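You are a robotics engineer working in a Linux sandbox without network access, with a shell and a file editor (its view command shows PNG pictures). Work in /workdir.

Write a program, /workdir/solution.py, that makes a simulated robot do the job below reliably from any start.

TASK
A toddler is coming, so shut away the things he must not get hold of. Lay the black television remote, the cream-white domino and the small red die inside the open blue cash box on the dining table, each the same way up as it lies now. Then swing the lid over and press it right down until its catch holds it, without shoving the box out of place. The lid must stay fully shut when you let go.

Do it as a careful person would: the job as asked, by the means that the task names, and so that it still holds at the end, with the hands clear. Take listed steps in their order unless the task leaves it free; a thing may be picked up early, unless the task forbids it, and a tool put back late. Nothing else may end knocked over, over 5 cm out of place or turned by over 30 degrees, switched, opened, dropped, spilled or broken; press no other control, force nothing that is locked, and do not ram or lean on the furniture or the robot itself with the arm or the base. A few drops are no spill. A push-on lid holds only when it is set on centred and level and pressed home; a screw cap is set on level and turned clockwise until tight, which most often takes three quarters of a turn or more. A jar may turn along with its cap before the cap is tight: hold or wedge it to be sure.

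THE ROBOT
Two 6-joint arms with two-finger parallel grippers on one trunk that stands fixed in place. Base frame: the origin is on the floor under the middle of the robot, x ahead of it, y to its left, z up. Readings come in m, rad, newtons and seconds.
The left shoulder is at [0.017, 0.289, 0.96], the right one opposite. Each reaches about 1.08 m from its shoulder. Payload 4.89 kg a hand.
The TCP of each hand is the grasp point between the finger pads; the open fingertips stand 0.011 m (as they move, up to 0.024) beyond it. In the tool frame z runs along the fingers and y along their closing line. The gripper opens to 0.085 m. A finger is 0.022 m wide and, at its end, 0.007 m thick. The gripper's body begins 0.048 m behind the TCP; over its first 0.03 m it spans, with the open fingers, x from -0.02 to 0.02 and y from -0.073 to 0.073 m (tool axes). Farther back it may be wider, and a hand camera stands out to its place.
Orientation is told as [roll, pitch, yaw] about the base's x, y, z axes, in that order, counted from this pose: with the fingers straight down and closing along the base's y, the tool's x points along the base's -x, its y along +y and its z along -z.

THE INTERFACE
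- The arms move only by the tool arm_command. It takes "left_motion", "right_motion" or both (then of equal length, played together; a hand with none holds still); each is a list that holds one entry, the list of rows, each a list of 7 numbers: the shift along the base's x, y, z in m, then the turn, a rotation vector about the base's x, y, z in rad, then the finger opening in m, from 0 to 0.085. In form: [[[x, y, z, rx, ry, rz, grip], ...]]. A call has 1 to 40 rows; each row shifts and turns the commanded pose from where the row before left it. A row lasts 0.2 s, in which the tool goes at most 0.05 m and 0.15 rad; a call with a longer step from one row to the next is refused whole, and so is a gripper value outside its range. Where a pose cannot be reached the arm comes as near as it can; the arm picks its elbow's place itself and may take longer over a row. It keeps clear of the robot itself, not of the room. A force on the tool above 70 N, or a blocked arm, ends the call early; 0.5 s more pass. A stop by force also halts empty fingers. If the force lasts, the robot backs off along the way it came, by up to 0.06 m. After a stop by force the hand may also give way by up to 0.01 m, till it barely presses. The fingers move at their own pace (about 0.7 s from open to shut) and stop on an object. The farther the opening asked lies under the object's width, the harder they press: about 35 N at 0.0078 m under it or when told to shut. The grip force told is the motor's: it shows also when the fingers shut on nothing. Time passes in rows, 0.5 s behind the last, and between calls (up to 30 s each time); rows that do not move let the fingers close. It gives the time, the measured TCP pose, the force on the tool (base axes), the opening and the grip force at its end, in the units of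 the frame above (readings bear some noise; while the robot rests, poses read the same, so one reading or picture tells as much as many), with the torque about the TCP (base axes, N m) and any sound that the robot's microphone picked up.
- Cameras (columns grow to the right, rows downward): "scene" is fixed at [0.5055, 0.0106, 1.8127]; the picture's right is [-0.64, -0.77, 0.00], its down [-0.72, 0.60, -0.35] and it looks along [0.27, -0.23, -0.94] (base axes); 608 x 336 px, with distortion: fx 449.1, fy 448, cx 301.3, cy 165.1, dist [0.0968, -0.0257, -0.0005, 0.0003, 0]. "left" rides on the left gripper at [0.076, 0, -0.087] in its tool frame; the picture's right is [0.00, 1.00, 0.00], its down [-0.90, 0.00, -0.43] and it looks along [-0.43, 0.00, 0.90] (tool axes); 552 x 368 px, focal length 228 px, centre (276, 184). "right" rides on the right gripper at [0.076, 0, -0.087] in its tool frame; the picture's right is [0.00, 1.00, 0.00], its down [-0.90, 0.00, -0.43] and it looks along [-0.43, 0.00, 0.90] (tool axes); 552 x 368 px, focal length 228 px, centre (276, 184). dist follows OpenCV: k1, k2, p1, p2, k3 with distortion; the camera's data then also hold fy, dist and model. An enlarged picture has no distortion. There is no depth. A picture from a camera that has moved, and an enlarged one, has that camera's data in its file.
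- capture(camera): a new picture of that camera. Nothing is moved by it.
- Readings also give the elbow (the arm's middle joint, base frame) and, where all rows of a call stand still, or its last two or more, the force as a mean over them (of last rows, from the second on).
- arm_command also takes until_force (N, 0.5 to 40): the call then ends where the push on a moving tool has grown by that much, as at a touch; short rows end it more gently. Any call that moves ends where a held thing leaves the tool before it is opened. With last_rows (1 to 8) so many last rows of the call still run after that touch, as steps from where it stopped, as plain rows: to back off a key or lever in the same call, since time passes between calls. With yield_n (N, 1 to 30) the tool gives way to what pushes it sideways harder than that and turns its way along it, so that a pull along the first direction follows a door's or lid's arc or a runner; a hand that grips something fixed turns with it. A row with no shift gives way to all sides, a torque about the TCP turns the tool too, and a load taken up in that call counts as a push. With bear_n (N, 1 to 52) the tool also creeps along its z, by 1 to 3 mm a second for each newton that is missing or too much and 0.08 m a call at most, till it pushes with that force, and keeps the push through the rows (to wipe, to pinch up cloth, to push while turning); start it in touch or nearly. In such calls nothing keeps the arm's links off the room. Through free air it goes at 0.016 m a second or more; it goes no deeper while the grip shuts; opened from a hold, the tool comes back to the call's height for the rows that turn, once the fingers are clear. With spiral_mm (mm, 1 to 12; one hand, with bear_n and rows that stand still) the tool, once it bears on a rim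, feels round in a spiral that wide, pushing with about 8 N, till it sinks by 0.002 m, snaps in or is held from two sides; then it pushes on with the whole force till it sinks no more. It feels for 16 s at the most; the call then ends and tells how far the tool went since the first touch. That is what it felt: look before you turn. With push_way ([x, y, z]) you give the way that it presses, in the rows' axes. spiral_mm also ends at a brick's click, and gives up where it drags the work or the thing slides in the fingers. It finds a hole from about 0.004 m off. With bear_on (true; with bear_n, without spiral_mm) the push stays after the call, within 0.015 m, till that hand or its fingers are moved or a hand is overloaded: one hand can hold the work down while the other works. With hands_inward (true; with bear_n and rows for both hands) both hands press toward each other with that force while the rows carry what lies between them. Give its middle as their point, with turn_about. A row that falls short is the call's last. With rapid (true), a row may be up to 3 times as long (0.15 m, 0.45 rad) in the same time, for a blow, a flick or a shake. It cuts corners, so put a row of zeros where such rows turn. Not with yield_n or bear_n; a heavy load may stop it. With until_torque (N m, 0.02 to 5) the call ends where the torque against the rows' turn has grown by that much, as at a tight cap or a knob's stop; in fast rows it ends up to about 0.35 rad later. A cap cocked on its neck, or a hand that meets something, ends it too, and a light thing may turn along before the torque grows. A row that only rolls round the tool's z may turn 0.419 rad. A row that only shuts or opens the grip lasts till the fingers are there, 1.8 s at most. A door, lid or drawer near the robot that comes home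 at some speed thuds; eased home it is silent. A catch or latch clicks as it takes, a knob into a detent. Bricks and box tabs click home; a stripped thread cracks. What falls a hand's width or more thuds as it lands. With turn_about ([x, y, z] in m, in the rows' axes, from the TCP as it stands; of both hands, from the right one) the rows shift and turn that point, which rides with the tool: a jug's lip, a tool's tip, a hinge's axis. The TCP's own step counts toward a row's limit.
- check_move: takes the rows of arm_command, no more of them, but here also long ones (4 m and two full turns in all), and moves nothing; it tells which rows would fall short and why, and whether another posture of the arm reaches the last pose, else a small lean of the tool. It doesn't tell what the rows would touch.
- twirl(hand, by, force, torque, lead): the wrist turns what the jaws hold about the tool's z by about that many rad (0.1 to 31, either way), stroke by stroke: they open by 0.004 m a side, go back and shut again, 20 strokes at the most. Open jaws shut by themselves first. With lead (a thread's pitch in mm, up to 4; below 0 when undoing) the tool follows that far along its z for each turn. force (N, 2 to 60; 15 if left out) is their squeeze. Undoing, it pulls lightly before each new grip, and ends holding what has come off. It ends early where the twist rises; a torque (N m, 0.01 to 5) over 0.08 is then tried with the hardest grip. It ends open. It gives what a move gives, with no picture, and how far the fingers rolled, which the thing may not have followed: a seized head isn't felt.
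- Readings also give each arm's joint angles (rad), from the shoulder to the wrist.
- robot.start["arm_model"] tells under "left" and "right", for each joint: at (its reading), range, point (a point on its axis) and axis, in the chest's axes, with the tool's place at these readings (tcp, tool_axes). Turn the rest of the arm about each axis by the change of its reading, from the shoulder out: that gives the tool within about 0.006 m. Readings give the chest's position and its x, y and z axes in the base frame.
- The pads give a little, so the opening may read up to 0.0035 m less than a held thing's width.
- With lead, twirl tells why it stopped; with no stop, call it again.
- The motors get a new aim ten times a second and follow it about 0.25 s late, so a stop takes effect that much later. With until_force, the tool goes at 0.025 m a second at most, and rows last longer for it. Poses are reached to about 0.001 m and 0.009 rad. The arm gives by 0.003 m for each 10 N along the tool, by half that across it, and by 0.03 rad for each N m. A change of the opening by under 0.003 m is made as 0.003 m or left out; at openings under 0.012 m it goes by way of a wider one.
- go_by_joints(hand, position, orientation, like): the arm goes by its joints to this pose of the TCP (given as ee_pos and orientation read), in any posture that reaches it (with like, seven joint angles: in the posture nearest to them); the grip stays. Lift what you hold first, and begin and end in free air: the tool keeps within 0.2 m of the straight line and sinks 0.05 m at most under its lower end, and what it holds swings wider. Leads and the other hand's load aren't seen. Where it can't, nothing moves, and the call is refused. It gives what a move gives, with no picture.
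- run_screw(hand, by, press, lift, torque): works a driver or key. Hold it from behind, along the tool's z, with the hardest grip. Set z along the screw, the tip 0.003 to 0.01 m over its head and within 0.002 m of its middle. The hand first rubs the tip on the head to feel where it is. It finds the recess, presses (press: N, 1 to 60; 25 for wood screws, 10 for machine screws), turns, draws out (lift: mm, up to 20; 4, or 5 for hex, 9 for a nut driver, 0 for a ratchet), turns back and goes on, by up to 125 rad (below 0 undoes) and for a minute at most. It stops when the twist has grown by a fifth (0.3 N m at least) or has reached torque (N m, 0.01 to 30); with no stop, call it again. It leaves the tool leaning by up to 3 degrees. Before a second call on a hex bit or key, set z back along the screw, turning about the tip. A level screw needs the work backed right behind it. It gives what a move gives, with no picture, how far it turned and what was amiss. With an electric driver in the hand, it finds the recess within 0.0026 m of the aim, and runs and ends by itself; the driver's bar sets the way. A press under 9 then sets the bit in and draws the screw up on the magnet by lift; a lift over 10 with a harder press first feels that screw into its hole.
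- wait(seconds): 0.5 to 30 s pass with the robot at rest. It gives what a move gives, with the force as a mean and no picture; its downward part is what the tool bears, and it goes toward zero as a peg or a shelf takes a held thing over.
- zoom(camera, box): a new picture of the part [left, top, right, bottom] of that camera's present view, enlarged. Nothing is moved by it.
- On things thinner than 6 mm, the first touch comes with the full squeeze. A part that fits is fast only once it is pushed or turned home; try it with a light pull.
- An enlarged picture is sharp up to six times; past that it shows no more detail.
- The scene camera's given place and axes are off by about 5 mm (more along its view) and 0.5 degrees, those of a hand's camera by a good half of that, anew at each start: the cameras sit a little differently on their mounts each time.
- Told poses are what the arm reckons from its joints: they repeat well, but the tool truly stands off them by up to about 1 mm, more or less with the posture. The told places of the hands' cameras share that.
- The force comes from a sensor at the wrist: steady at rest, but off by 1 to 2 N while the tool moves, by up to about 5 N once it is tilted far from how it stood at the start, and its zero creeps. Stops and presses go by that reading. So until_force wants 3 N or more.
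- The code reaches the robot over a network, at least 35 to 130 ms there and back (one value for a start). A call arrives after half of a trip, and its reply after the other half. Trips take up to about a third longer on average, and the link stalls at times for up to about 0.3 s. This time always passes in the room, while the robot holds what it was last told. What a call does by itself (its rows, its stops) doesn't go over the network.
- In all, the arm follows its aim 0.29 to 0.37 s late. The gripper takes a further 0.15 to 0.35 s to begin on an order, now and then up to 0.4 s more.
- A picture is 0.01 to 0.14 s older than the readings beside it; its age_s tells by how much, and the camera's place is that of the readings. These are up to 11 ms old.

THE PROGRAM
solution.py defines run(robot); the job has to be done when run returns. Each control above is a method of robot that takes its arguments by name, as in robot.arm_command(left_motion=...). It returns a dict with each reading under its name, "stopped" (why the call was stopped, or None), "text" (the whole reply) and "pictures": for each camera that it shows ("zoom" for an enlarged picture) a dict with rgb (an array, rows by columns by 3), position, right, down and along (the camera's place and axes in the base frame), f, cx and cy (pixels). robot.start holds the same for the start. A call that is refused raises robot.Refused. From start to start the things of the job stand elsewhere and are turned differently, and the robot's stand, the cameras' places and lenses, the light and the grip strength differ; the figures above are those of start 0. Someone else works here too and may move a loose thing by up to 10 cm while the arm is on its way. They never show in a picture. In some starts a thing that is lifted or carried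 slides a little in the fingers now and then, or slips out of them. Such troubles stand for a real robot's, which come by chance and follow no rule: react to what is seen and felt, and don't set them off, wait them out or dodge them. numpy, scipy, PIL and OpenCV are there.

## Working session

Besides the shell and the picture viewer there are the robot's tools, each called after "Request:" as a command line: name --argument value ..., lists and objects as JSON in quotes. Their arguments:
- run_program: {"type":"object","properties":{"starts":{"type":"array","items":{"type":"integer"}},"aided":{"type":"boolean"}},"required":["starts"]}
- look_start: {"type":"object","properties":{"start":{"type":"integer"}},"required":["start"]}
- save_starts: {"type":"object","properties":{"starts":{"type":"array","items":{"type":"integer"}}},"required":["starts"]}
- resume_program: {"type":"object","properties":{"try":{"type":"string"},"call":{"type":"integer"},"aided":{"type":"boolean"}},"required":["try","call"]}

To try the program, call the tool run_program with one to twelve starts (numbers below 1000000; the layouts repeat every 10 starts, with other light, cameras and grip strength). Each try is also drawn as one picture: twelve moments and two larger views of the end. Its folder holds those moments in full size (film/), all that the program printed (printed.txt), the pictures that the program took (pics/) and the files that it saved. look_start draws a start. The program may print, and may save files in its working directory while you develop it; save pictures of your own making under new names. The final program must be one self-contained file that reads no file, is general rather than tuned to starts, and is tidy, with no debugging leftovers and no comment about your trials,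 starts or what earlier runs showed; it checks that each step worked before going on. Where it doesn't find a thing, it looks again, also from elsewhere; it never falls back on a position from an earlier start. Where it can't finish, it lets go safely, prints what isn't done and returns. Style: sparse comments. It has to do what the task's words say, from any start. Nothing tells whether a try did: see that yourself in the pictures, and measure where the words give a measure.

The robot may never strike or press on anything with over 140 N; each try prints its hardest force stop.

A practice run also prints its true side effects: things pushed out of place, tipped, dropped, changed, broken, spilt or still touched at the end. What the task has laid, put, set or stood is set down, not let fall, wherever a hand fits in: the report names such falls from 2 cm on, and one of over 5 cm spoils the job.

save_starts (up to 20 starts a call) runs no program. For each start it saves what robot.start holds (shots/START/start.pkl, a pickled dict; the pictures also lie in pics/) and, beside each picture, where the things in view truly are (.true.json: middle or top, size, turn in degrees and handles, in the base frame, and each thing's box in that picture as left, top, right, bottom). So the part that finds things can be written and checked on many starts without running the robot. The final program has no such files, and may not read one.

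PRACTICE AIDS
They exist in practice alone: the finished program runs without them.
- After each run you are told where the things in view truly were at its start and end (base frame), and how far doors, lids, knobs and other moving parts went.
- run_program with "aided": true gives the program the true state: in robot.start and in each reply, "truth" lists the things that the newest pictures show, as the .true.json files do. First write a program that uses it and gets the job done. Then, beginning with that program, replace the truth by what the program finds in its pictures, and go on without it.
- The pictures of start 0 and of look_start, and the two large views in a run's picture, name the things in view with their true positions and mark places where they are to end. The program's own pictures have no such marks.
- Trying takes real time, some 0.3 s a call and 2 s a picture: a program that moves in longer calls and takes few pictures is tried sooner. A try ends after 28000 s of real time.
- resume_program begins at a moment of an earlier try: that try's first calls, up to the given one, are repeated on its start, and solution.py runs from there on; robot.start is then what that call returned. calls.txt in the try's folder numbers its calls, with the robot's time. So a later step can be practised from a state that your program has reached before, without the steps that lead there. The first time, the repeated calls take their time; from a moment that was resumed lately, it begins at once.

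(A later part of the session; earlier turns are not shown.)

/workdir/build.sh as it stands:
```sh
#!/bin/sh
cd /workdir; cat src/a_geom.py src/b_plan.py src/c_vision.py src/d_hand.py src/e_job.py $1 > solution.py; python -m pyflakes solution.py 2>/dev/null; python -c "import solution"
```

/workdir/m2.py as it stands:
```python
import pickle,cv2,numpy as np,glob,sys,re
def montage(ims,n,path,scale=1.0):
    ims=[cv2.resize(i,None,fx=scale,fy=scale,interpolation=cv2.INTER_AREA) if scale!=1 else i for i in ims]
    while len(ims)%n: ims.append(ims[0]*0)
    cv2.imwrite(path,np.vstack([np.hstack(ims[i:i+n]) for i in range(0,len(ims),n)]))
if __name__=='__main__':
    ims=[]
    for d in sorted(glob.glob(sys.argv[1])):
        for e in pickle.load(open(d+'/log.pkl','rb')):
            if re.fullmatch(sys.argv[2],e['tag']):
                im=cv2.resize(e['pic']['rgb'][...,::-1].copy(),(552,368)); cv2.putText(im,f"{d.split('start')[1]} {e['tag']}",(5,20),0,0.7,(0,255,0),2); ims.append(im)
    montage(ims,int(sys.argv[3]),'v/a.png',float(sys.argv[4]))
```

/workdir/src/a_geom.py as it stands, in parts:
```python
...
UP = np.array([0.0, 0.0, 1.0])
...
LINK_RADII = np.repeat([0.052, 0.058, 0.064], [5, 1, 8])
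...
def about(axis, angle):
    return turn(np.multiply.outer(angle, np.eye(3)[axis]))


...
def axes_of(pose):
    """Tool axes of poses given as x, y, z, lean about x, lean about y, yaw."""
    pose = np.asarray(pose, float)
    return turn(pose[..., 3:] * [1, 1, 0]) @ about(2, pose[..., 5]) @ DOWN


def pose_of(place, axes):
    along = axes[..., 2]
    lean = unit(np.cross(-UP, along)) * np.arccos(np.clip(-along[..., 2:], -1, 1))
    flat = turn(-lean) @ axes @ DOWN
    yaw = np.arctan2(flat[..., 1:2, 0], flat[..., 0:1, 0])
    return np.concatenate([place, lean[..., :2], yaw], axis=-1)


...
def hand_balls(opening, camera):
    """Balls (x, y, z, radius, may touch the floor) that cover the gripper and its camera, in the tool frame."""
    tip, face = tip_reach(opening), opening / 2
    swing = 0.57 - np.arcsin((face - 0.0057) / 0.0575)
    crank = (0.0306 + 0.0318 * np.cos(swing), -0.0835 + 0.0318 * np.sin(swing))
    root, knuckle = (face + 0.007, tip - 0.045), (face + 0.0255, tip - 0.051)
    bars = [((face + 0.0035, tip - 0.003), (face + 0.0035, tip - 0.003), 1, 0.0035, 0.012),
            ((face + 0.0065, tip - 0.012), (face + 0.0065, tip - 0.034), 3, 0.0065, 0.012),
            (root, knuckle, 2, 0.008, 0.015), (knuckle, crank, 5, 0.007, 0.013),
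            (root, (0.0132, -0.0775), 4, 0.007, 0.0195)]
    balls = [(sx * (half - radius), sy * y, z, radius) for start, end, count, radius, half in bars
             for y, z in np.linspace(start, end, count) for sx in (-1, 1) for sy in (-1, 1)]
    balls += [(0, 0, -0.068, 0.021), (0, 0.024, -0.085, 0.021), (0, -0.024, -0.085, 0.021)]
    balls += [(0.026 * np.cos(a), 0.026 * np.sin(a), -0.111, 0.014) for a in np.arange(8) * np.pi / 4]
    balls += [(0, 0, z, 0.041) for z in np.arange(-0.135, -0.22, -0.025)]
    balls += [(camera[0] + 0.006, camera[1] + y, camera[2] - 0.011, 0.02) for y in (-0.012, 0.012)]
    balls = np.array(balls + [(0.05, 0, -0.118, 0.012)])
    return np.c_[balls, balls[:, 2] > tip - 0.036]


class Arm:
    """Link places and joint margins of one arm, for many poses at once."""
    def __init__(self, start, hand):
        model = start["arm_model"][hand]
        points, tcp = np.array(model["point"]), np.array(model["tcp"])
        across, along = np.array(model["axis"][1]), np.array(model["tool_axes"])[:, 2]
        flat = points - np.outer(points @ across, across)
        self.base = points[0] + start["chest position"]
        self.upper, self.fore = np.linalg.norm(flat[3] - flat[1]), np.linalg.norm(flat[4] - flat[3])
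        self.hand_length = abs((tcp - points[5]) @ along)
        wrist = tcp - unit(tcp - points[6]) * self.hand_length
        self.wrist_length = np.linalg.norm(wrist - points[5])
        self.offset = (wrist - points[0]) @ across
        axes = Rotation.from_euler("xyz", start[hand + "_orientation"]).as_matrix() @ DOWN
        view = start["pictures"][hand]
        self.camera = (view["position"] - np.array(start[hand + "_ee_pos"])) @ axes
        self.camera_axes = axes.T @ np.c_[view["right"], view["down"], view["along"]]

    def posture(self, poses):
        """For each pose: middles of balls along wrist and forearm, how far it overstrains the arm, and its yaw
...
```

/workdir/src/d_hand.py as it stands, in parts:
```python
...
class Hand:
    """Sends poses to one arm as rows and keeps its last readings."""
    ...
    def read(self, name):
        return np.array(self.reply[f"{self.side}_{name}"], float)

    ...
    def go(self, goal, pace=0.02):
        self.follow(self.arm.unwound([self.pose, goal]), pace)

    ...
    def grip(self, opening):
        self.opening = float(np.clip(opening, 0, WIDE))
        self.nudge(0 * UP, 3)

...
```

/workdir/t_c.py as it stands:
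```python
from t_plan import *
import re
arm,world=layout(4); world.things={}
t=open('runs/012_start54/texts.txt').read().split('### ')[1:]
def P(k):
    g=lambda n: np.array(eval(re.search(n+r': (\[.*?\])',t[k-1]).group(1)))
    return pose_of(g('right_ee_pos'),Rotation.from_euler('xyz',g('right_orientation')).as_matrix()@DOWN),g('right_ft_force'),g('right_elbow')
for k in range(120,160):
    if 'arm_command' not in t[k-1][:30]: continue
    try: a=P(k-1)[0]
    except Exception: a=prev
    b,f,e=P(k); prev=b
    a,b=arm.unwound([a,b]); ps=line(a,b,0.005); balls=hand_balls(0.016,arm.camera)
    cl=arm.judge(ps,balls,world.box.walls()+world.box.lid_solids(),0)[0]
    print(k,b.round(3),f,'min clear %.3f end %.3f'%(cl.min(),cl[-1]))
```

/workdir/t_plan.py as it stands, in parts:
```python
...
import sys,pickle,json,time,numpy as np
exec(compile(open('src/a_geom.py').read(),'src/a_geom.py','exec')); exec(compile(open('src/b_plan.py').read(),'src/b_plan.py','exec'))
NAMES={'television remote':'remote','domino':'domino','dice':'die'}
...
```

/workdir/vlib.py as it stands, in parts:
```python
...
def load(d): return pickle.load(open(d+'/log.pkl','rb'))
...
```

```bash
cd /workdir && python t_c.py; python - <<'E'
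import pickle
L=pickle.load(open('runs/012_start54/log.pkl','rb'))
print([(e['tag'],e['call']) for e in L])
E
```

```text
120 [ 0.762 -0.333  0.956 -0.029  0.256  0.127] [-0.1 -0.1 -0.2] min clear 0.079 end 0.079
122 [ 0.696 -0.33   0.913 -0.007 -0.239 -0.008] [ 0.  -0.2  0.1] min clear 0.077 end 0.104
124 [ 0.79  -0.428  0.914  0.236  0.001  1.574] [ 0.   0.2 -0.2] min clear 0.104 end 0.227
126 [ 0.722 -0.398  0.913  0.166 -0.17   0.782] [0.2 0.3 0.2] min clear 0.188 end 0.188
128 [ 0.727 -0.29   0.907 -0.005 -0.212 -0.792] [-0.2 -0.2  0.1] min clear 0.054 end 0.054
130 [ 0.762 -0.31   0.891 -0.289 -0.432 -0.597] [-0.6  0.   0.5] min clear 0.054 end 0.057
132 [ 0.772 -0.315  0.846 -0.3   -0.437 -0.596] [-1.1 -0.1  0.4] min clear 0.055 end 0.055
134 [ 0.778 -0.32   0.821 -0.29  -0.429 -0.598] [-0.6  0.4  0.6] min clear 0.051 end 0.051
135 [ 0.778 -0.32   0.815 -0.291 -0.428 -0.597] [-0.4 -0.1  1.5] min clear 0.050 end 0.050
136 [ 0.779 -0.32   0.818 -0.29  -0.429 -0.598] [-0.8  0.1 -0.1] min clear 0.050 end 0.050
137 [ 0.778 -0.32   0.818 -0.299 -0.426 -0.603] [-0.4 -0.1 -0.4] min clear 0.048 end 0.048
138 [ 0.772 -0.316  0.846 -0.297 -0.438 -0.595] [-0.4  0.3 -0.5] min clear 0.048 end 0.056
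139 [ 0.802 -0.349  0.841  0.913  0.527 -1.047] [ 0.   0.  -0.6] min clear 0.056 end 0.158
140 [ 0.802 -0.349  0.818  0.902  0.521 -1.046] [-0.1 -0.5 -0.2] min clear 0.158 end 0.169
141 [ 0.802 -0.349  0.817  0.902  0.521 -1.046] [ 0.2 -0.3  0.2] min clear 0.169 end 0.170
142 [ 0.802 -0.349  0.818  0.902  0.521 -1.046] [ 0.3 -0.4 -0.5] min clear 0.169 end 0.169
143 [ 0.802 -0.349  0.818  0.902  0.521 -1.046] [-0.2 -0.4 -0.4] min clear 0.169 end 0.169
144 [ 0.801 -0.349  0.888  0.905  0.524 -1.052] [ 0.3 -0.2 -1.2] min clear 0.143 end 0.143
145 [ 0.764 -0.334  0.957 -0.029  0.258  0.118] [-0.8 -0.4  0.1] min clear 0.079 end 0.079
147 [ 0.796 -0.329  0.893 -0.047  0.079  0.536] [-0.7  0.1  0.6] min clear 0.077 end 0.087
149 [ 0.794 -0.33   0.846 -0.049  0.072  0.536] [-0.5  0.1  0.3] min clear 0.087 end 0.092
151 [ 0.792 -0.332  0.82  -0.042  0.071  0.536] [-0.3  0.2  1. ] min clear 0.092 end 0.092
152 [ 0.792 -0.331  0.814 -0.041  0.077  0.529] [-0.3  0.   1.3] min clear 0.089 end 0.089
153 [ 0.792 -0.331  0.818 -0.04   0.078  0.529] [-0.3  0.1 -0.2] min clear 0.089 end 0.091
154 [ 0.792 -0.331  0.818 -0.04   0.078  0.529] [-0.7 -0.1  0.1] min clear 0.091 end 0.091
155 [ 0.794 -0.33   0.847 -0.049  0.079  0.529] [-0.4 -0.1 -0.3] min clear 0.091 end 0.093
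156 [ 0.707 -0.216  0.856  0.036 -0.161 -0.247] [ 0.3 -0.5  0.2] min clear 0.025 end 0.032
157 [ 0.716 -0.086  0.893  0.003 -0.119 -0.534] [-3.5 -0.9 -1.9] min clear 0.021 end 0.035
158 [ 0.812 -0.082  0.898  0.092 -0.008 -1.553] [-4.7 -0.8  1. ] min clear 0.022 end 0.026
159 [ 0.812 -0.083  0.895  0.091 -0.005 -1.554] [ 0.8 -0.2  0.1] min clear 0.025 end 0.025
[('survey', 3), ('survey', 5), ('survey', 7), ('survey', 9), ('survey', 11), ('survey', 13), ('survey_read_die', 15), ('confirm', 17), ('confirm', 19), ('check_box', 36), ('confirm', 40), ('confirm', 42), ('confirm', 55), ('confirm', 57), ('check_box', 72), ('confirm', 76), ('confirm', 78), ('survey', 89), ('survey', 91), ('survey', 93), ('survey', 95), ('survey', 97), ('survey', 99), ('read_die_wrong_face', 101), ('read_die_wrong_face', 103), ('confirm', 106), ('confirm', 108), ('read_die_wrong_face', 121), ('read_die_wrong_face', 123), ('read_die_wrong_face', 125), ('read_die_wrong_face', 127), ('read_die_wrong_face', 129), ('confirm', 131), ('confirm', 133), ('read_die_wrong_face', 146), ('confirm', 148), ('confirm', 150), ('survey', 168), ('survey', 170), ('survey', 172), ('survey', 174), ('survey', 176), ('survey', 178), ('read_die_wrong_face', 180), ('read_die_wrong_face', 182), ('read_die_wrong_face', 184), ('read_die_wrong_face', 186), ('confirm', 188), ('confirm', 190), ('read_die_wrong_face', 205), ('confirm', 207), ('confirm', 209), ('check_box', 224), ('lid_stands', 226), ('lid_stands', 233)]
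```

```bash
cd /workdir && python - <<'E'
import pickle,cv2,numpy as np
from m2 import montage
L=pickle.load(open('runs/012_start54/log.pkl','rb'))
ims=[]
for e in L:
    if e['call'] in (89,91,93,168,170,172):
        im=cv2.resize(e['pic']['rgb'][...,::-1].copy(),(552,368)); cv2.putText(im,str(e['call']),(5,20),0,0.7,(0,255,0),2); ims.append(im)
montage(ims,3,'v/a.png',1.0)
E
```

```text
(no output)
```

View /workdir/v/a.png

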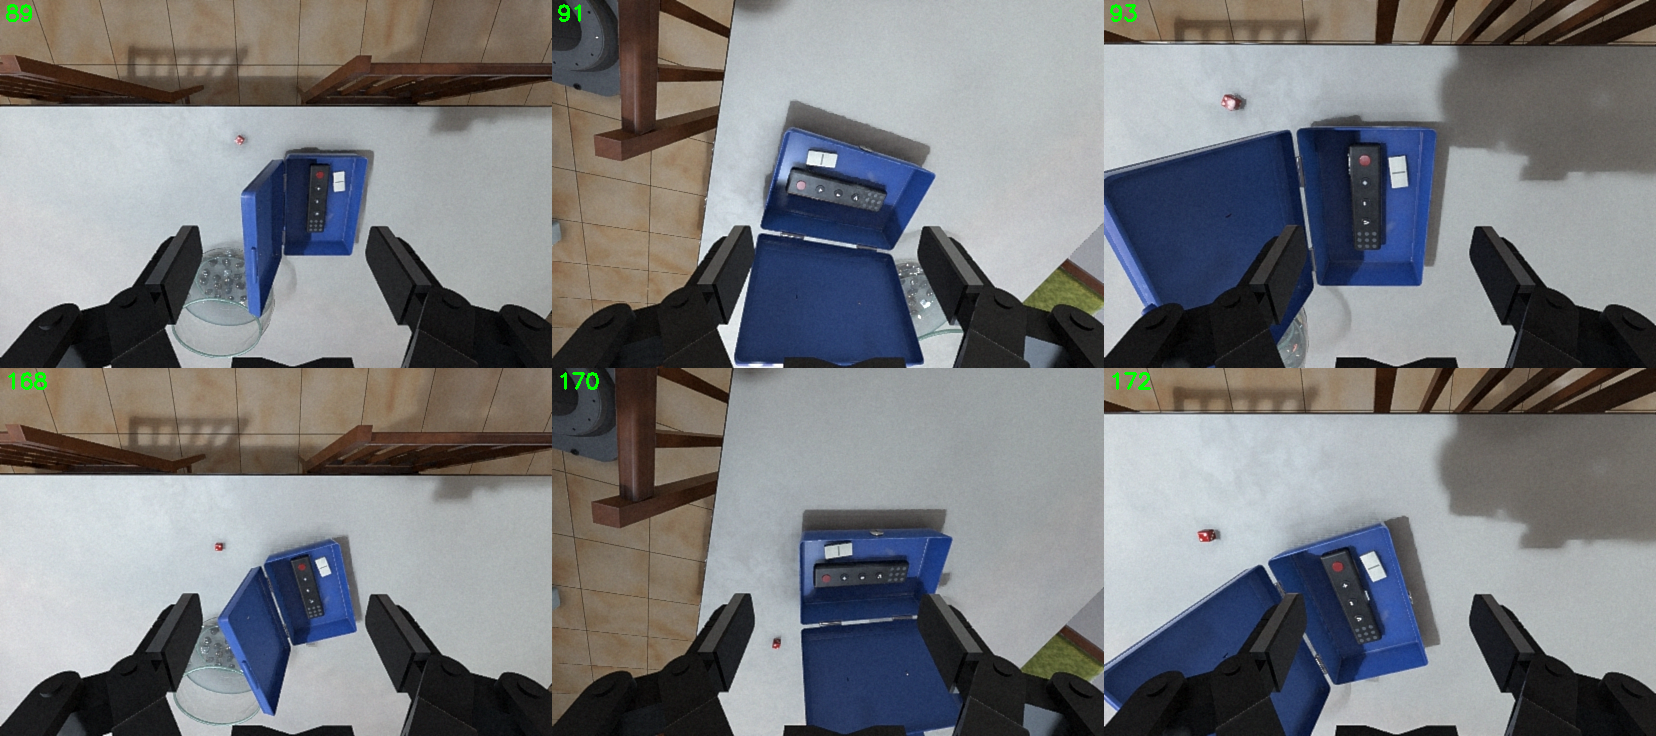

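View /workdir/runs/012_start54/film.png

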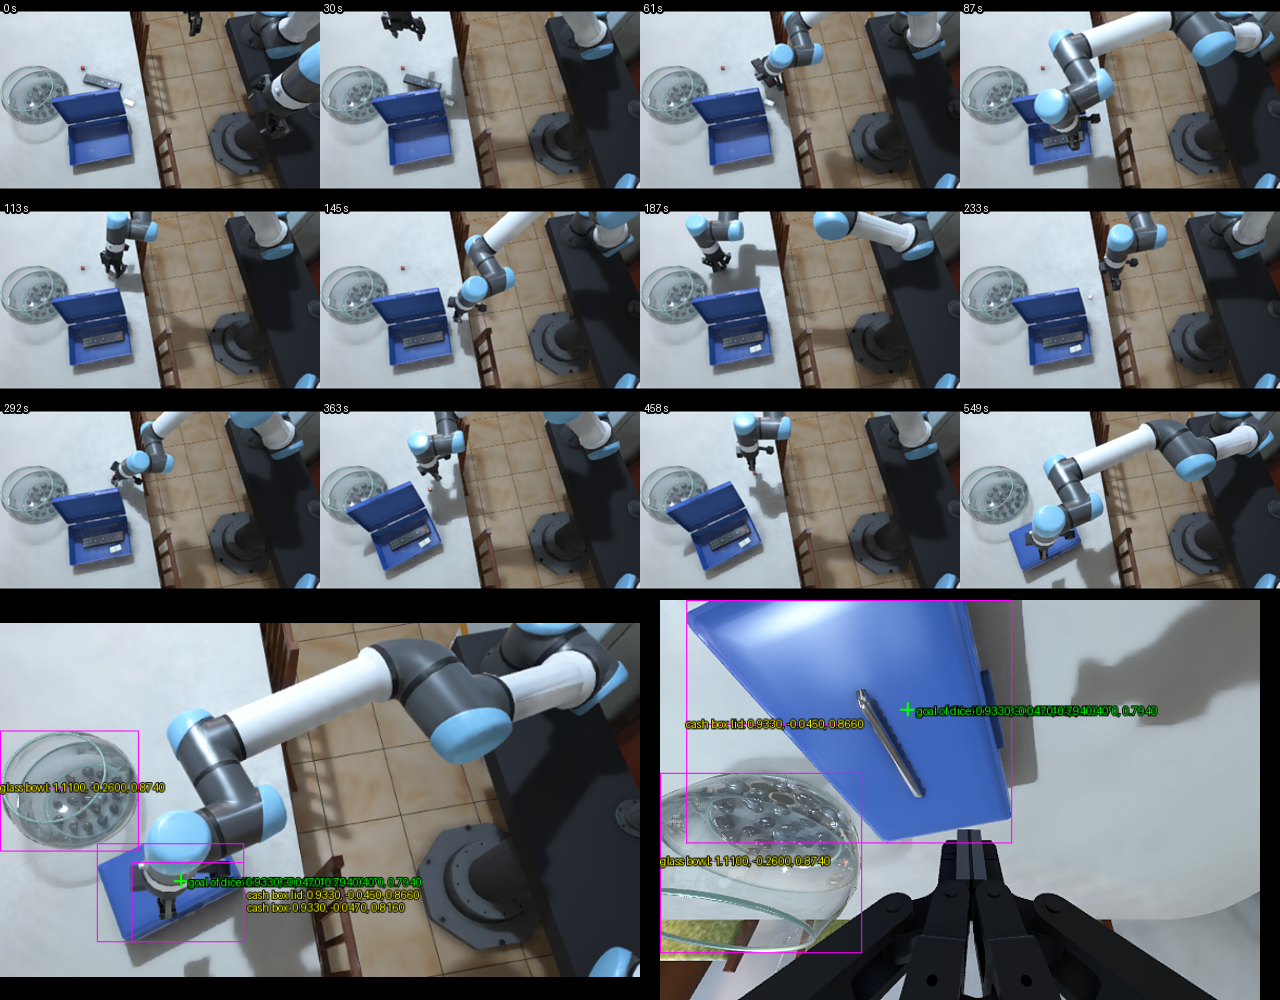

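```bash
cd /workdir && python - <<'E'
import cv2,numpy as np
f=cv2.imread('runs/012_start54/film.png')
def fr(i): 
    r,c=divmod(i,4); return f[r*200:(r+1)*200,c*320:(c+1)*320]
a=[cv2.resize(fr(i)[20:190,0:200],None,fx=4,fy=4,interpolation=cv2.INTER_CUBIC) for i in (7,8)]
cv2.imwrite('v/a.png',np.hstack(a))
E
sed -i 's/range(120,160)/range(99,164)/' t_c.py; python t_c.py | head -22; python t_c.py | tail -4; ls runs/012_start54/ runs/*/film 2>/dev/null | head -30
```

```text
runs/012_start54/:
calls.txt
events.txt
film.png
log.pkl
printed.txt
solution.py
texts.txtTraceback (most recent call last):
  File "/workdir/t_c.py", line 10, in <module>
    try: a=P(k-1)[0]
           ~^^^^^
  File "/workdir/t_c.py", line 7, in P
    return pose_of(g('right_ee_pos'),Rotation.from_euler('xyz',g('right_orientation')).as_matrix()@DOWN),g('right_ft_force'),g('right_elbow')
                   ~^^^^^^^^^^^^^^^^
  File "/workdir/t_c.py", line 6, in <lambda>
    g=lambda n: np.array(eval(re.search(n+r': (\[.*?\])',t[k-1]).group(1)))
                              ^^^^^^^^^^^^^^^^^^^^^^^^^^^^^^^^^^^^^^^^
AttributeError: 'NoneType' object has no attribute 'group'

During handling of the above exception, another exception occurred:

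Traceback (most recent call last):
  File "/workdir/t_c.py", line 11, in <module>
    except Exception: a=prev
                        ^^^^
NameError: name 'prev' is not defined
Traceback (most recent call last):
  File "/workdir/t_c.py", line 10, in <module>
    try: a=P(k-1)[0]
           ~^^^^^
  File "/workdir/t_c.py", line 7, in P
    return pose_of(g('right_ee_pos'),Rotation.from_euler('xyz',g('right_orientation')).as_matrix()@DOWN),g('right_ft_force'),g('right_elbow')
                   ~^^^^^^^^^^^^^^^^
  File "/workdir/t_c.py", line 6, in <lambda>
    g=lambda n: np.array(eval(re.search(n+r': (\[.*?\])',t[k-1]).group(1)))
                              ^^^^^^^^^^^^^^^^^^^^^^^^^^^^^^^^^^^^^^^^
AttributeError: 'NoneType' object has no attribute 'group'

During handling of the above exception, another exception occurred:

Traceback (most recent call last):
  File "/workdir/t_c.py", line 11, in <module>
    except Exception: a=prev
                        ^^^^
NameError: name 'prev' is not defined
```

View /workdir/v/a.png

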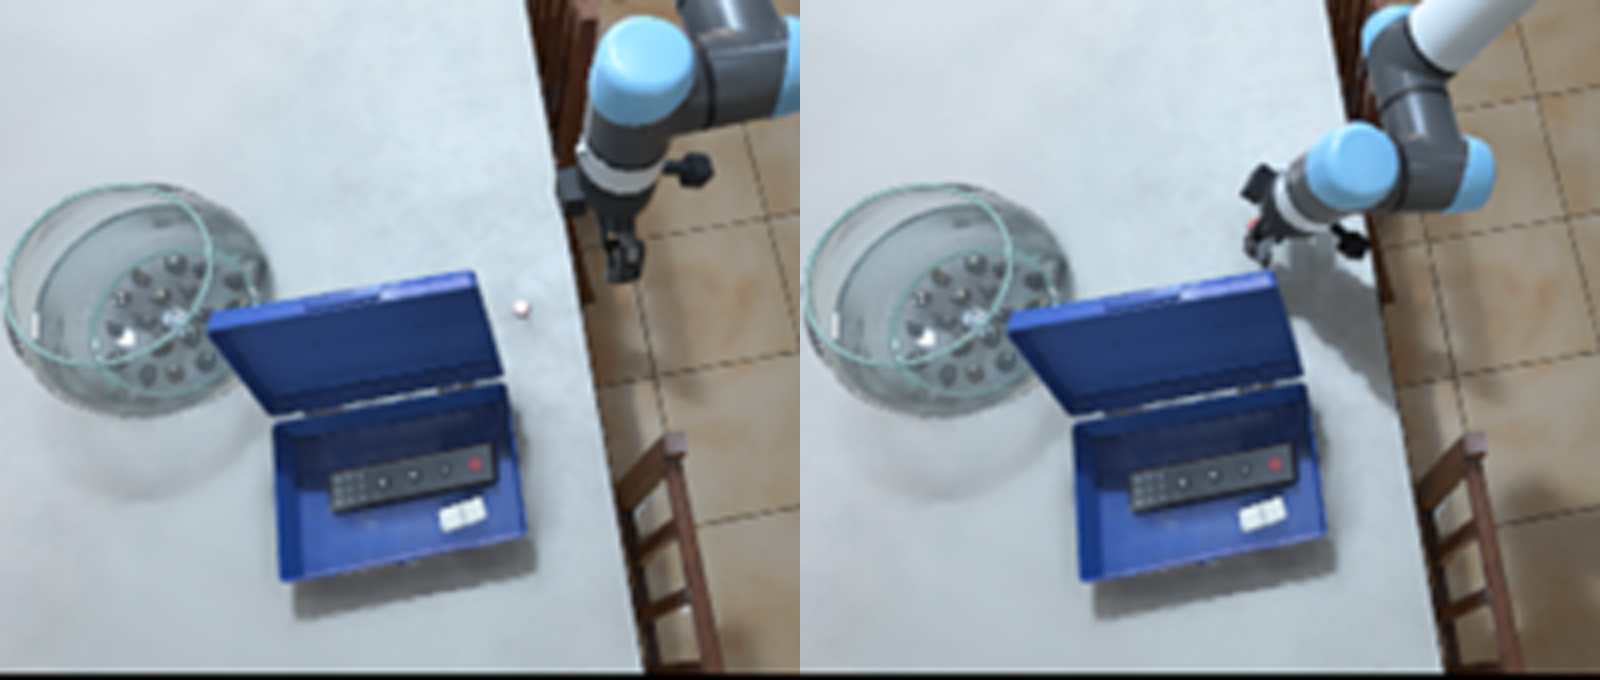

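```bash
cd /workdir && cat > src/dev4.py <<'E'


import pickle
def run(robot):
    L, R = Hand(robot, "left"), Hand(robot, "right")
    out = []
    base = np.array([0.42, -0.12, 1.16])
    # left camera level, looking along -y at the right hand
    eye = base + [0, 0.26, 0.1]
    along = np.array([0, -1.0, 0]); right = np.cross(along, UP)
    best = None
    for roll in (0, np.pi):
        axes = np.c_[right, np.cross(along, right), along] @ about(2, roll) @ L.arm.camera_axes.T
        p = pose_of(eye - axes @ L.arm.camera, axes)
        print(p, L.arm.posture(p[None])[1])
        if best is None or abs(np.linalg.norm(p[3:5])) < np.linalg.norm(best[3:5]): best = p
    R.go(np.r_[base, 0, 0, 0], 0.035)
    L.go(np.r_[0.45, 0.3, 1.25, 0, 0, 0], 0.035)
    try: L.go(best, 0.035)
    except Trouble as t: print(t)
    for yaw, op in ((0, 0.016), (-0.8, 0.016), (-1.57, 0.016), (0, 0.085), (0.8, 0.085), (1.57, 0.085), (1.57, 0.016), (2.4, 0.046)):
        R.opening = op
        try: R.go(np.r_[base, 0, 0, yaw], 0.035)
        except Trouble as t: print(t)
        R.grip(op)
        pic = robot.capture(camera="left")["pictures"]["left"]
        z = robot.zoom(camera="left", box=[126, 84, 426, 284])["pictures"]["zoom"]
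        sc = robot.capture(camera="scene")["pictures"]["scene"]
        out.append(dict(pose=R.pose, width=R.width, pic=pic, zoom=z, scene=sc, camera=R.arm.camera))
    pickle.dump(out, open("hand.pkl", "wb"))
E
./build.sh src/dev4.py
```

```text
(no output)
```

Request:
run_program --starts '[54]'

```text
start 54: the program ran to its end; ended at 47 s after 43 calls; force stops 0; side effects: none; picture: runs/013_start54/film.png
truly, at the start (base frame, m): television remote middle [0.849, -0.306, 0.799], turned 153.0 degrees; cash box top [0.88, -0.03, 0.794], turned -180.0 degrees; domino middle [0.741, -0.186, 0.794], turned 146.0 degrees; dice middle [0.934, -0.401, 0.798], turned -179.0 degrees; cash box lid middle [0.88, -0.16, 0.924], turned to 105.0 degrees (shut 0.0, open 105.0)
truly, at the end (base frame, m): television remote middle [0.849, -0.306, 0.799], turned 153.0 degrees; cash box top [0.88, -0.03, 0.794], turned -180.0 degrees; domino middle [0.741, -0.186, 0.794], turned 146.0 degrees; dice middle [0.934, -0.401, 0.798], turned -179.0 degrees; cash box lid middle [0.88, -0.16, 0.924], turned to 105.0 degrees (shut 0.0, open 105.0)
truly, parts that move: cash box lid turns from 0 (shut) to 105 (open) degrees: 105 at the start, 105 to 105 on the way, 105 at the end
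[ 4.20614620e-01  3.03782900e-02  1.22851046e+00 -2.01695020e+00
 -2.01203190e-03  1.57172434e+00] [0.00474298]
[ 4.19385380e-01  3.03782900e-02  1.29148954e+00 -1.12464089e+00
  1.12189847e-03 -1.57186343e+00] [0.0047592]
```

```bash
cd /workdir && cat > h1.py <<'E'
import pickle,cv2,numpy as np,sys
from m2 import montage
exec(open('src/a_geom.py').read())
O=pickle.load(open('runs/013_start54/hand.pkl','rb'))
ims=[]
for o in O:
    z=o['zoom']; im=z['rgb'][...,::-1].copy(); s=720/im.shape[1]; im=cv2.resize(im,None,fx=s,fy=s)
    im=(255*(im/255.)**0.7).astype(np.uint8)
    B=hand_balls(o['width'],o['camera']); P=o['pose'][:3]+B[:,:3]@axes_of(o['pose']).T
    L=(P-z['position'])@np.c_[z['right'],z['down'],z['along']]
    m=np.zeros(im.shape[:2],np.uint8)
    for l,b in zip(L,B):
        c=(l[:2]/l[2]*z['f']+[z['cx'],z['cy']])*s; cv2.circle(m,tuple(int(v) for v in c),int(b[3]/l[2]*z['f']*s),1,-1)
    cs,_=cv2.findContours(m,cv2.RETR_LIST,cv2.CHAIN_APPROX_NONE); cv2.drawContours(im,cs,-1,(0,255,0),1)
    cv2.putText(im,'%.2f %.3f'%(o['pose'][5],o['width']),(5,20),0,0.7,(0,0,255),2); ims.append(im)
montage([ims[i] for i in (0,1,2,5,6,7)],2,'v/a.png')
E
python h1.py
```

```text
(no output)
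```

View /workdir/v/a.png

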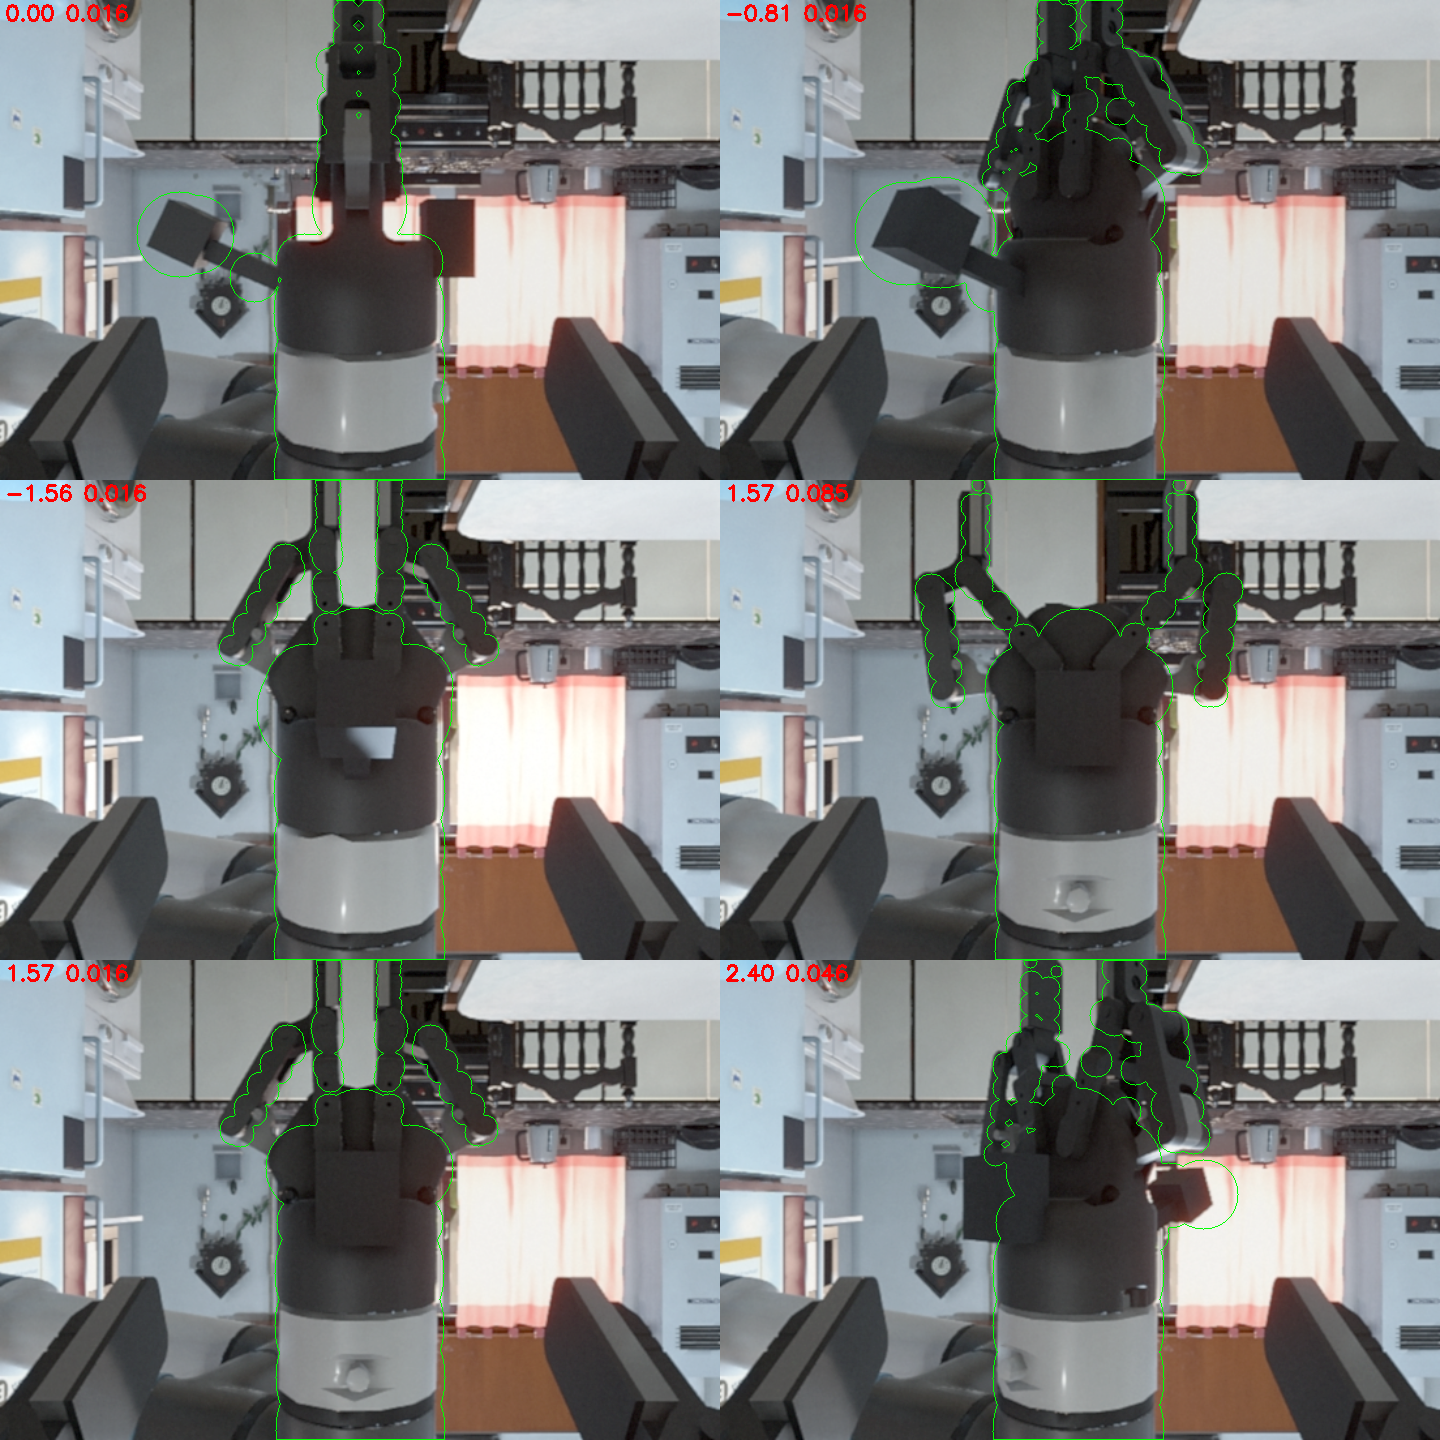

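```bash
cd /workdir && cat > h2.py <<'E'
import pickle,cv2,numpy as np,sys
exec(open('src/a_geom.py').read())
O=pickle.load(open('runs/013_start54/hand.pkl','rb'))
def back(o,px,py,axis,val):
    z=o['zoom']; s=720/z['rgb'].shape[1]; A=axes_of(o['pose'])
    d=np.c_[z['right'],z['down'],z['along']]@[(px/s-z['cx'])/z['f'],(py/s-z['cy'])/z['f'],1]; e=(z['position']-o['pose'][:3])@A; d=d@A
    return (e+d*(val-e[axis])/d[axis]).round(4)
for p in ((421,199),(474,199),(474,276)): print(back(O[0],*p,1,0.016))
for p in ((316,192),(398,192),(398,286)): print(back(O[6],*p,0,-0.052))
print(back(O[0],449,390,1,0.0))
E
python h2.py
python - <<'E'
import re
s=open('/workdir/src/a_geom.py').read()
s=s.replace('''    balls += [(camera[0] + 0.006''','''    balls += [(-0.044, y, z, 0.015) for y in (-0.008, 0.008) for z in (-0.09, -0.108)]
    balls += [(camera[0] + 0.006''')
open('/workdir/src/a_geom.py','w').write(s)
E
cat > h3.py <<'E'
import pickle,cv2,numpy as np,sys
from m2 import montage
exec(open('src/a_geom.py').read())
O=pickle.load(open('runs/013_start54/hand.pkl','rb'))
st=pickle.load(open('shots/4/start.pkl','rb')); arm=Arm(st,'right')
ims=[]
for o,key in ((O[0],'zoom'),(O[7],'zoom'),(O[0],'pic'),(O[0],'scene')):
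    z=o[key]; im=z['rgb'][...,::-1].copy()
    if 'dist' in z:
        K=np.array([[z['f'],0,z['cx']],[0,z['fy'],z['cy']],[0,0,1]]); im=cv2.undistort(im,K,np.array(z['dist'])); im=np.pad(im,((0,69),(0,0),(0,0)))
    s=840/im.shape[1]; im=cv2.resize(im,None,fx=s,fy=s); im=cv2.resize(im,(840,560))
    im=(255*(im/255.)**0.7).astype(np.uint8)
    B=hand_balls(o['width'],o['camera']); P=o['pose'][:3]+B[:,:3]@axes_of(o['pose']).T
    P=np.r_[P,arm.posture(o['pose'][None])[0][0]]; R=np.r_[B[:,3],LINK_RADII]
    L=(P-z['position'])@np.c_[z['right'],z['down'],z['along']]
    m=np.zeros(im.shape[:2],np.uint8)
    for l,r in zip(L,R):
        c=(l[:2]/l[2]*z['f']+[z['cx'],z['cy']])*s; cv2.circle(m,tuple(int(v) for v in c),int(r/l[2]*z['f']*s),1,-1)
    cs,_=cv2.findContours(m,cv2.RETR_LIST,cv2.CHAIN_APPROX_NONE); cv2.drawContours(im,cs,-1,(0,255,0),1)
    ims.append(im)
montage(ims,2,'v/a.png')
E
python h3.py; sed -i 's/range(99,164)/range(155,160)/' t_c.py; python t_c.py
```

```text
[-0.0276  0.016  -0.082 ]
[-0.0512  0.016  -0.0821]
[-0.0511  0.016  -0.1164]
[-0.052   0.0166 -0.0817]
[-0.052  -0.0147 -0.0817]
[-0.052  -0.0146 -0.1177]
[-0.0424  0.     -0.1716]
155 [ 0.794 -0.33   0.847 -0.049  0.079  0.529] [-0.4 -0.1 -0.3] min clear 0.091 end 0.093
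156 [ 0.707 -0.216  0.856  0.036 -0.161 -0.247] [ 0.3 -0.5  0.2] min clear 0.025 end 0.032
157 [ 0.716 -0.086  0.893  0.003 -0.119 -0.534] [-3.5 -0.9 -1.9] min clear -0.003 end 0.025
158 [ 0.812 -0.082  0.898  0.092 -0.008 -1.553] [-4.7 -0.8  1. ] min clear 0.003 end 0.003
159 [ 0.812 -0.083  0.895  0.091 -0.005 -1.554] [ 0.8 -0.2  0.1] min clear 0.002 end 0.002
```

View /workdir/v/a.png

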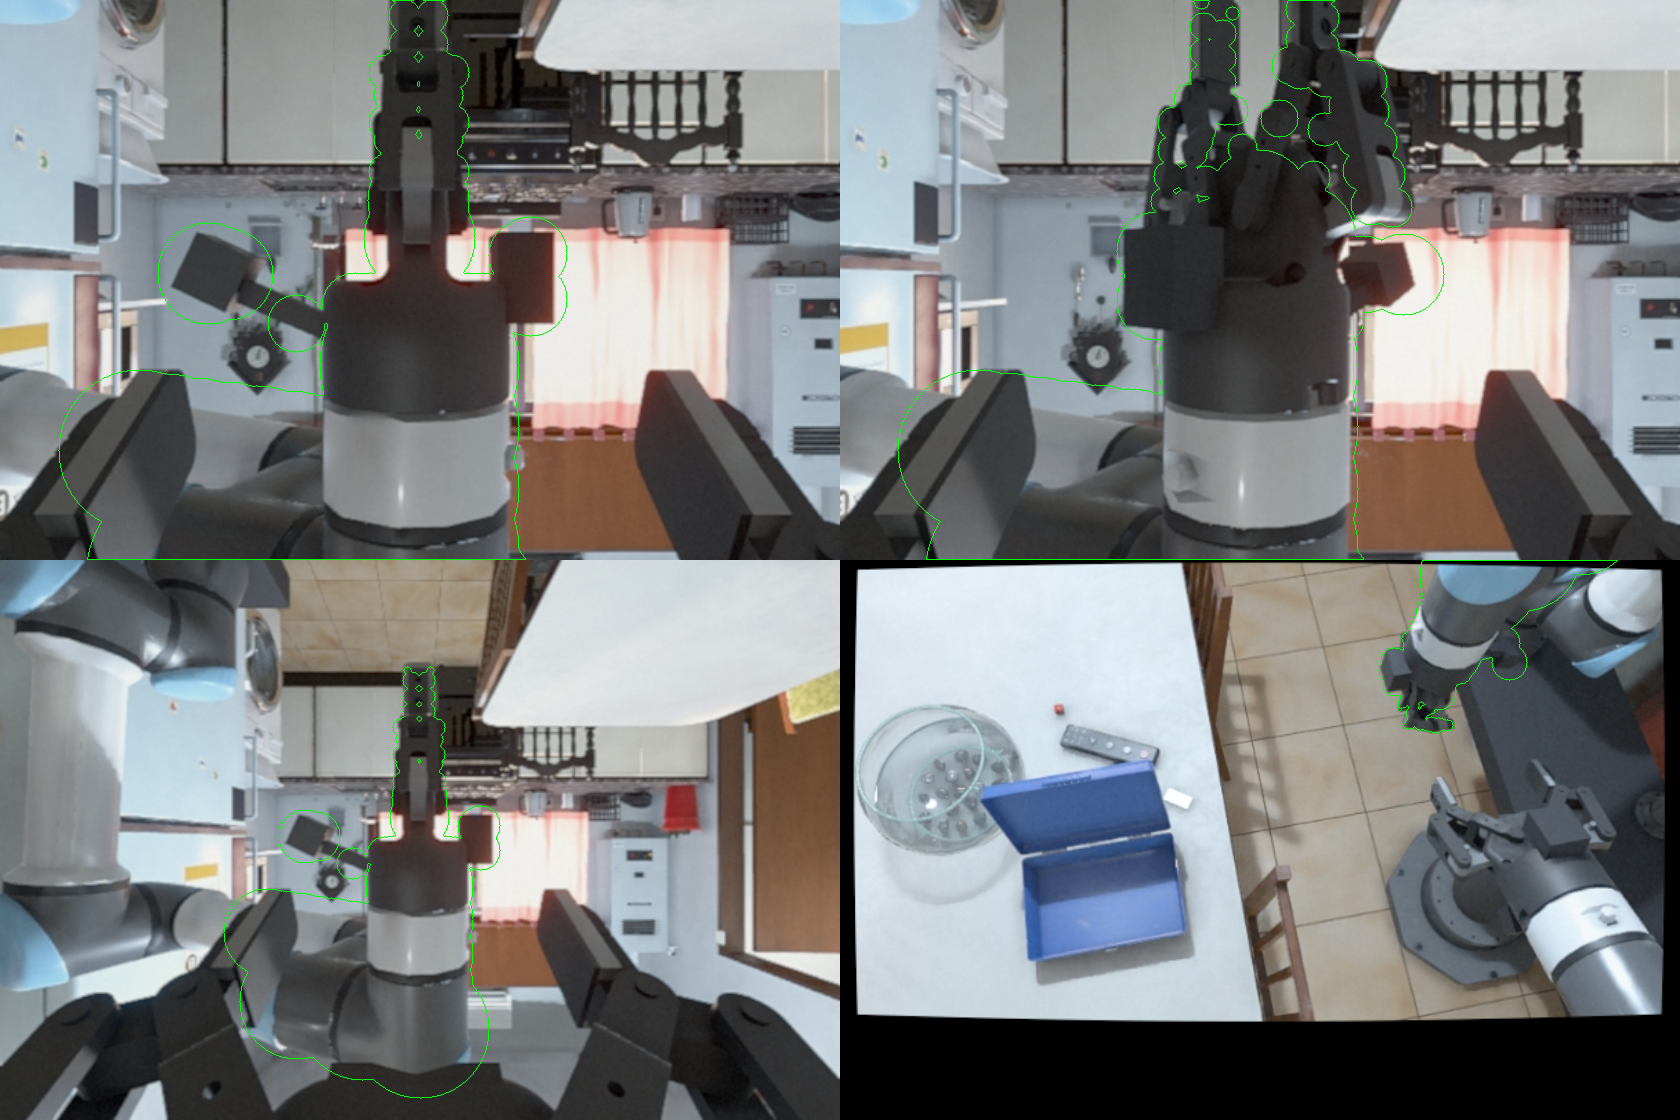

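```bash
cd /workdir && sed -i 's/balls += \[(-0.044, y, z, 0.015) for y in (-0.008, 0.008) for z in (-0.09, -0.108)\]/balls += [(-0.042, y, z, 0.0155) for y in (-0.008, 0.008) for z in (-0.091, -0.109)]/' src/a_geom.py; grep -n "0.0155" src/a_geom.py; grep -H "recover" runs/*/events.txt | sed 's/the commanded pose is now the measured one//; s/runs\///; s/events.txt://' | cut -c1-230; echo; sed -n '/take die/,$p' runs/012_start62/events.txt | grep -v touch | cut -c1-260
```

```text
229:    balls += [(-0.042, y, z, 0.0155) for y in (-0.008, 0.008) for z in (-0.091, -0.109)]
011_start50/ 25    59 recover stopped in row 4 (right hand): the held thing left the tool;  pose [ 0.829  -0.332   0.8432  0.5213 -0.0776  1.4213] width 0.0343
011_start50/113   265 recover stopped in row 8 (right hand): the held thing left the tool;  pose [ 0.802  -0.4384  0.8457  0.5941  0.3966 -0.9533] width 0.0043
012_start54/ 85   198 recover stopped in row 6 (right hand): the held thing left the tool;  pose [ 0.7084 -0.1926  0.8596 -0.0016 -0.117  -0.3608] width 0.0043
012_start54/159   350 recover the die does not come to rest where it should pose [ 0.8124 -0.0828  0.8954  0.0911 -0.0055 -1.5543] width 0.0160
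012_start56/ 31    85 recover the remote does not come to rest where it should pose [ 0.898  -0.1362  0.8312  0.0021 -0.534   0.004 ] width 0.0461
012_start62/ 91   230 recover stopped in row 25 (right hand): the held thing left the tool;  pose [ 0.77   -0.3501  0.8492  0.0337 -0.0134  0.3093] width 0.0048
012_start62/124   309 recover the die is not where it was pose [ 0.8376 -0.3691  0.844   0.     -0.     -0.426 ] width 0.0340
012_start62/178   426 recover the die is not where it was pose [ 0.806  -0.3602  0.8906 -0.4583  0.2602 -2.0991] width 0.0344
012_start63/ 48   126 recover stopped in row 22 (right hand): the held thing left the tool;  pose [ 0.7208 -0.3107  0.846  -0.0259 -0.0205 -0.84  ] width 0.0360

 79   198 take die [ 0.9792 -0.4546  0.789 ] 50 w0.016 o0.034 cost 0.2 skew 0.0 turn False pose [ 0.9781 -0.4538  0.8175 -0.0561 -0.0669  2.444 ]
 83   210 confirm -> die [ 0.9785 -0.452   0.789 ] 50
 85   213 confirm -> die [ 0.9786 -0.4523  0.789 ] 50
 90   222 take -> 0.016
 90   222 lay die [ 0.81   -0.0815  0.793 ] 182
 91   230 recover stopped in row 25 (right hand): the held thing left the tool; the commanded pose is now the measured one pose [ 0.77   -0.3501  0.8492  0.0337 -0.0134  0.3093] width 0.0048
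105   258 survey -> [ 0.88   -0.0312  0.7886] 6.284 lid 104.6 bowl [ 1.104  -0.2632  0.7886] | ['remote [ 0.8684 -0.0369  0.7926] 181', 'domino [0.8245 0.0114 0.7926] 187', 'die [ 0.8379 -0.3703  0.7886] -17'] {'remote': True, 'domino': True, 'die': 1}
120   299 read_die -> (2, [(0, 3), (0, 3), (3, 2), (0, 3), (3, 2), (0, 3), (4, 6), (0, 3), (1, 5), (2, 1)])
120   299 wrong_face -> 2
120   299 take die [ 0.8382 -0.368   0.7886] -25 w0.016 o0.034 cost 0.0 skew 0.0 turn False pose [ 0.8382 -0.368   0.8162  0.     -0.     -0.4304]
122   306 confirm -> die [ 0.8376 -0.369   0.7886] -25
124   309 recover the die is not where it was pose [ 0.8376 -0.3691  0.844   0.     -0.     -0.426 ] width 0.0340
138   338 survey -> [ 0.8797 -0.0315  0.7893] 6.285 lid 104.5 bowl [ 1.1037 -0.2635  0.7893] | ['remote [ 0.8678 -0.0368  0.7933] 180', 'domino [0.8241 0.0114 0.7933] 187', 'die [ 0.7739 -0.3647  0.7893] -25'] {'remote': True, 'domino': True, 'die': 1}
155   383 read_die -> (2, [(0, 3), (0, 3), (0, 3), (3, 2), (0, 3), (4, 6), (0, 3), (0, 3), (2, 1)])
155   383 wrong_face -> 2
155   383 take die [ 0.7742 -0.3625  0.7893] -22 w0.016 o0.034 cost 0.0 skew 0.0 turn False pose [ 0.7742 -0.3625  0.8169  0.     -0.     -0.3753]
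157   389 confirm -> die [ 0.7732 -0.3636  0.7893] -22
159   391 confirm -> die [ 0.7738 -0.3637  0.7893] -22
164   400 take -> 0.016
164   400 lay die [ 0.7897 -0.3915  0.7893] 330
170   411 lay -> 
176   422 read_die -> (2, [(0, 3), (0, 3), (2, 1)])
176   422 wrong_face -> 2
176   422 take die [ 0.7884 -0.3908  0.7893] 330 w0.016 o0.034 cost 0.8 skew 0.0 turn True pose [ 0.7963 -0.3772  0.818  -0.4536  0.2616 -2.094 ]
178   426 recover the die is not where it was pose [ 0.806  -0.3602  0.8906 -0.4583  0.2602 -2.0991] width 0.0344
193   460 survey -> [ 0.8796 -0.0318  0.7884] 6.284 lid 104.5 bowl [ 1.1036 -0.2638  0.7884] | ['remote [ 0.8683 -0.036   0.7924] 180', 'domino [0.8243 0.0113 0.7924] 187', 'die [ 0.7891 -0.3931  0.7884] 333'] {'remote': True, 'domino': True, 'die': 1}
210   505 read_die -> (2, [(0, 3), (0, 3), (0, 3), (3, 2), (4, 6), (0, 3), (0, 3), (2, 1)])
210   505 wrong_face -> 2
210   505 take die [ 0.7887 -0.3909  0.7884] 338 w0.016 o0.034 cost 0.8 skew 0.0 turn True pose [ 0.7945 -0.3763  0.8171 -0.4868  0.1929 -1.9481]
212   507 confirm -> die [ 0.7894 -0.3917  0.7884] 338
214   510 confirm -> die [ 0.7898 -0.3894  0.7884] 338
219   518 take -> 0.016
219   518 lay die [ 0.7896 -0.3918  0.7884] 105
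225   534 lay -> 
227   541 read_die -> (0, [(0, 1)])
227   541 wrong_face -> 0
227   541 take die [ 0.7886 -0.3928  0.7884] 103 w0.016 o0.034 cost 0.0 skew 0.0 turn False pose [ 0.7899 -0.3925  0.8169 -0.0202  0.0849  0.2337]
229   544 confirm -> die [ 0.7888 -0.3924  0.7884] 103
231   546 confirm -> die [ 0.7884 -0.3922  0.7884] 103
236   555 take -> 0.016
236   555 lay die [ 0.8097 -0.0815  0.7924] 361
245   580 lay -> 
247   585 check_box -> ['remote [ 0.8667 -0.0363  0.7924] 179', 'domino [0.8243 0.0118 0.7924] 187', 'die [ 0.8088 -0.0827  0.7924] 359']
249   590 lid_stands -> True
256   616 lid_stands -> False
263   640 press_lid -> True
### 252 arm_command heard: click
```

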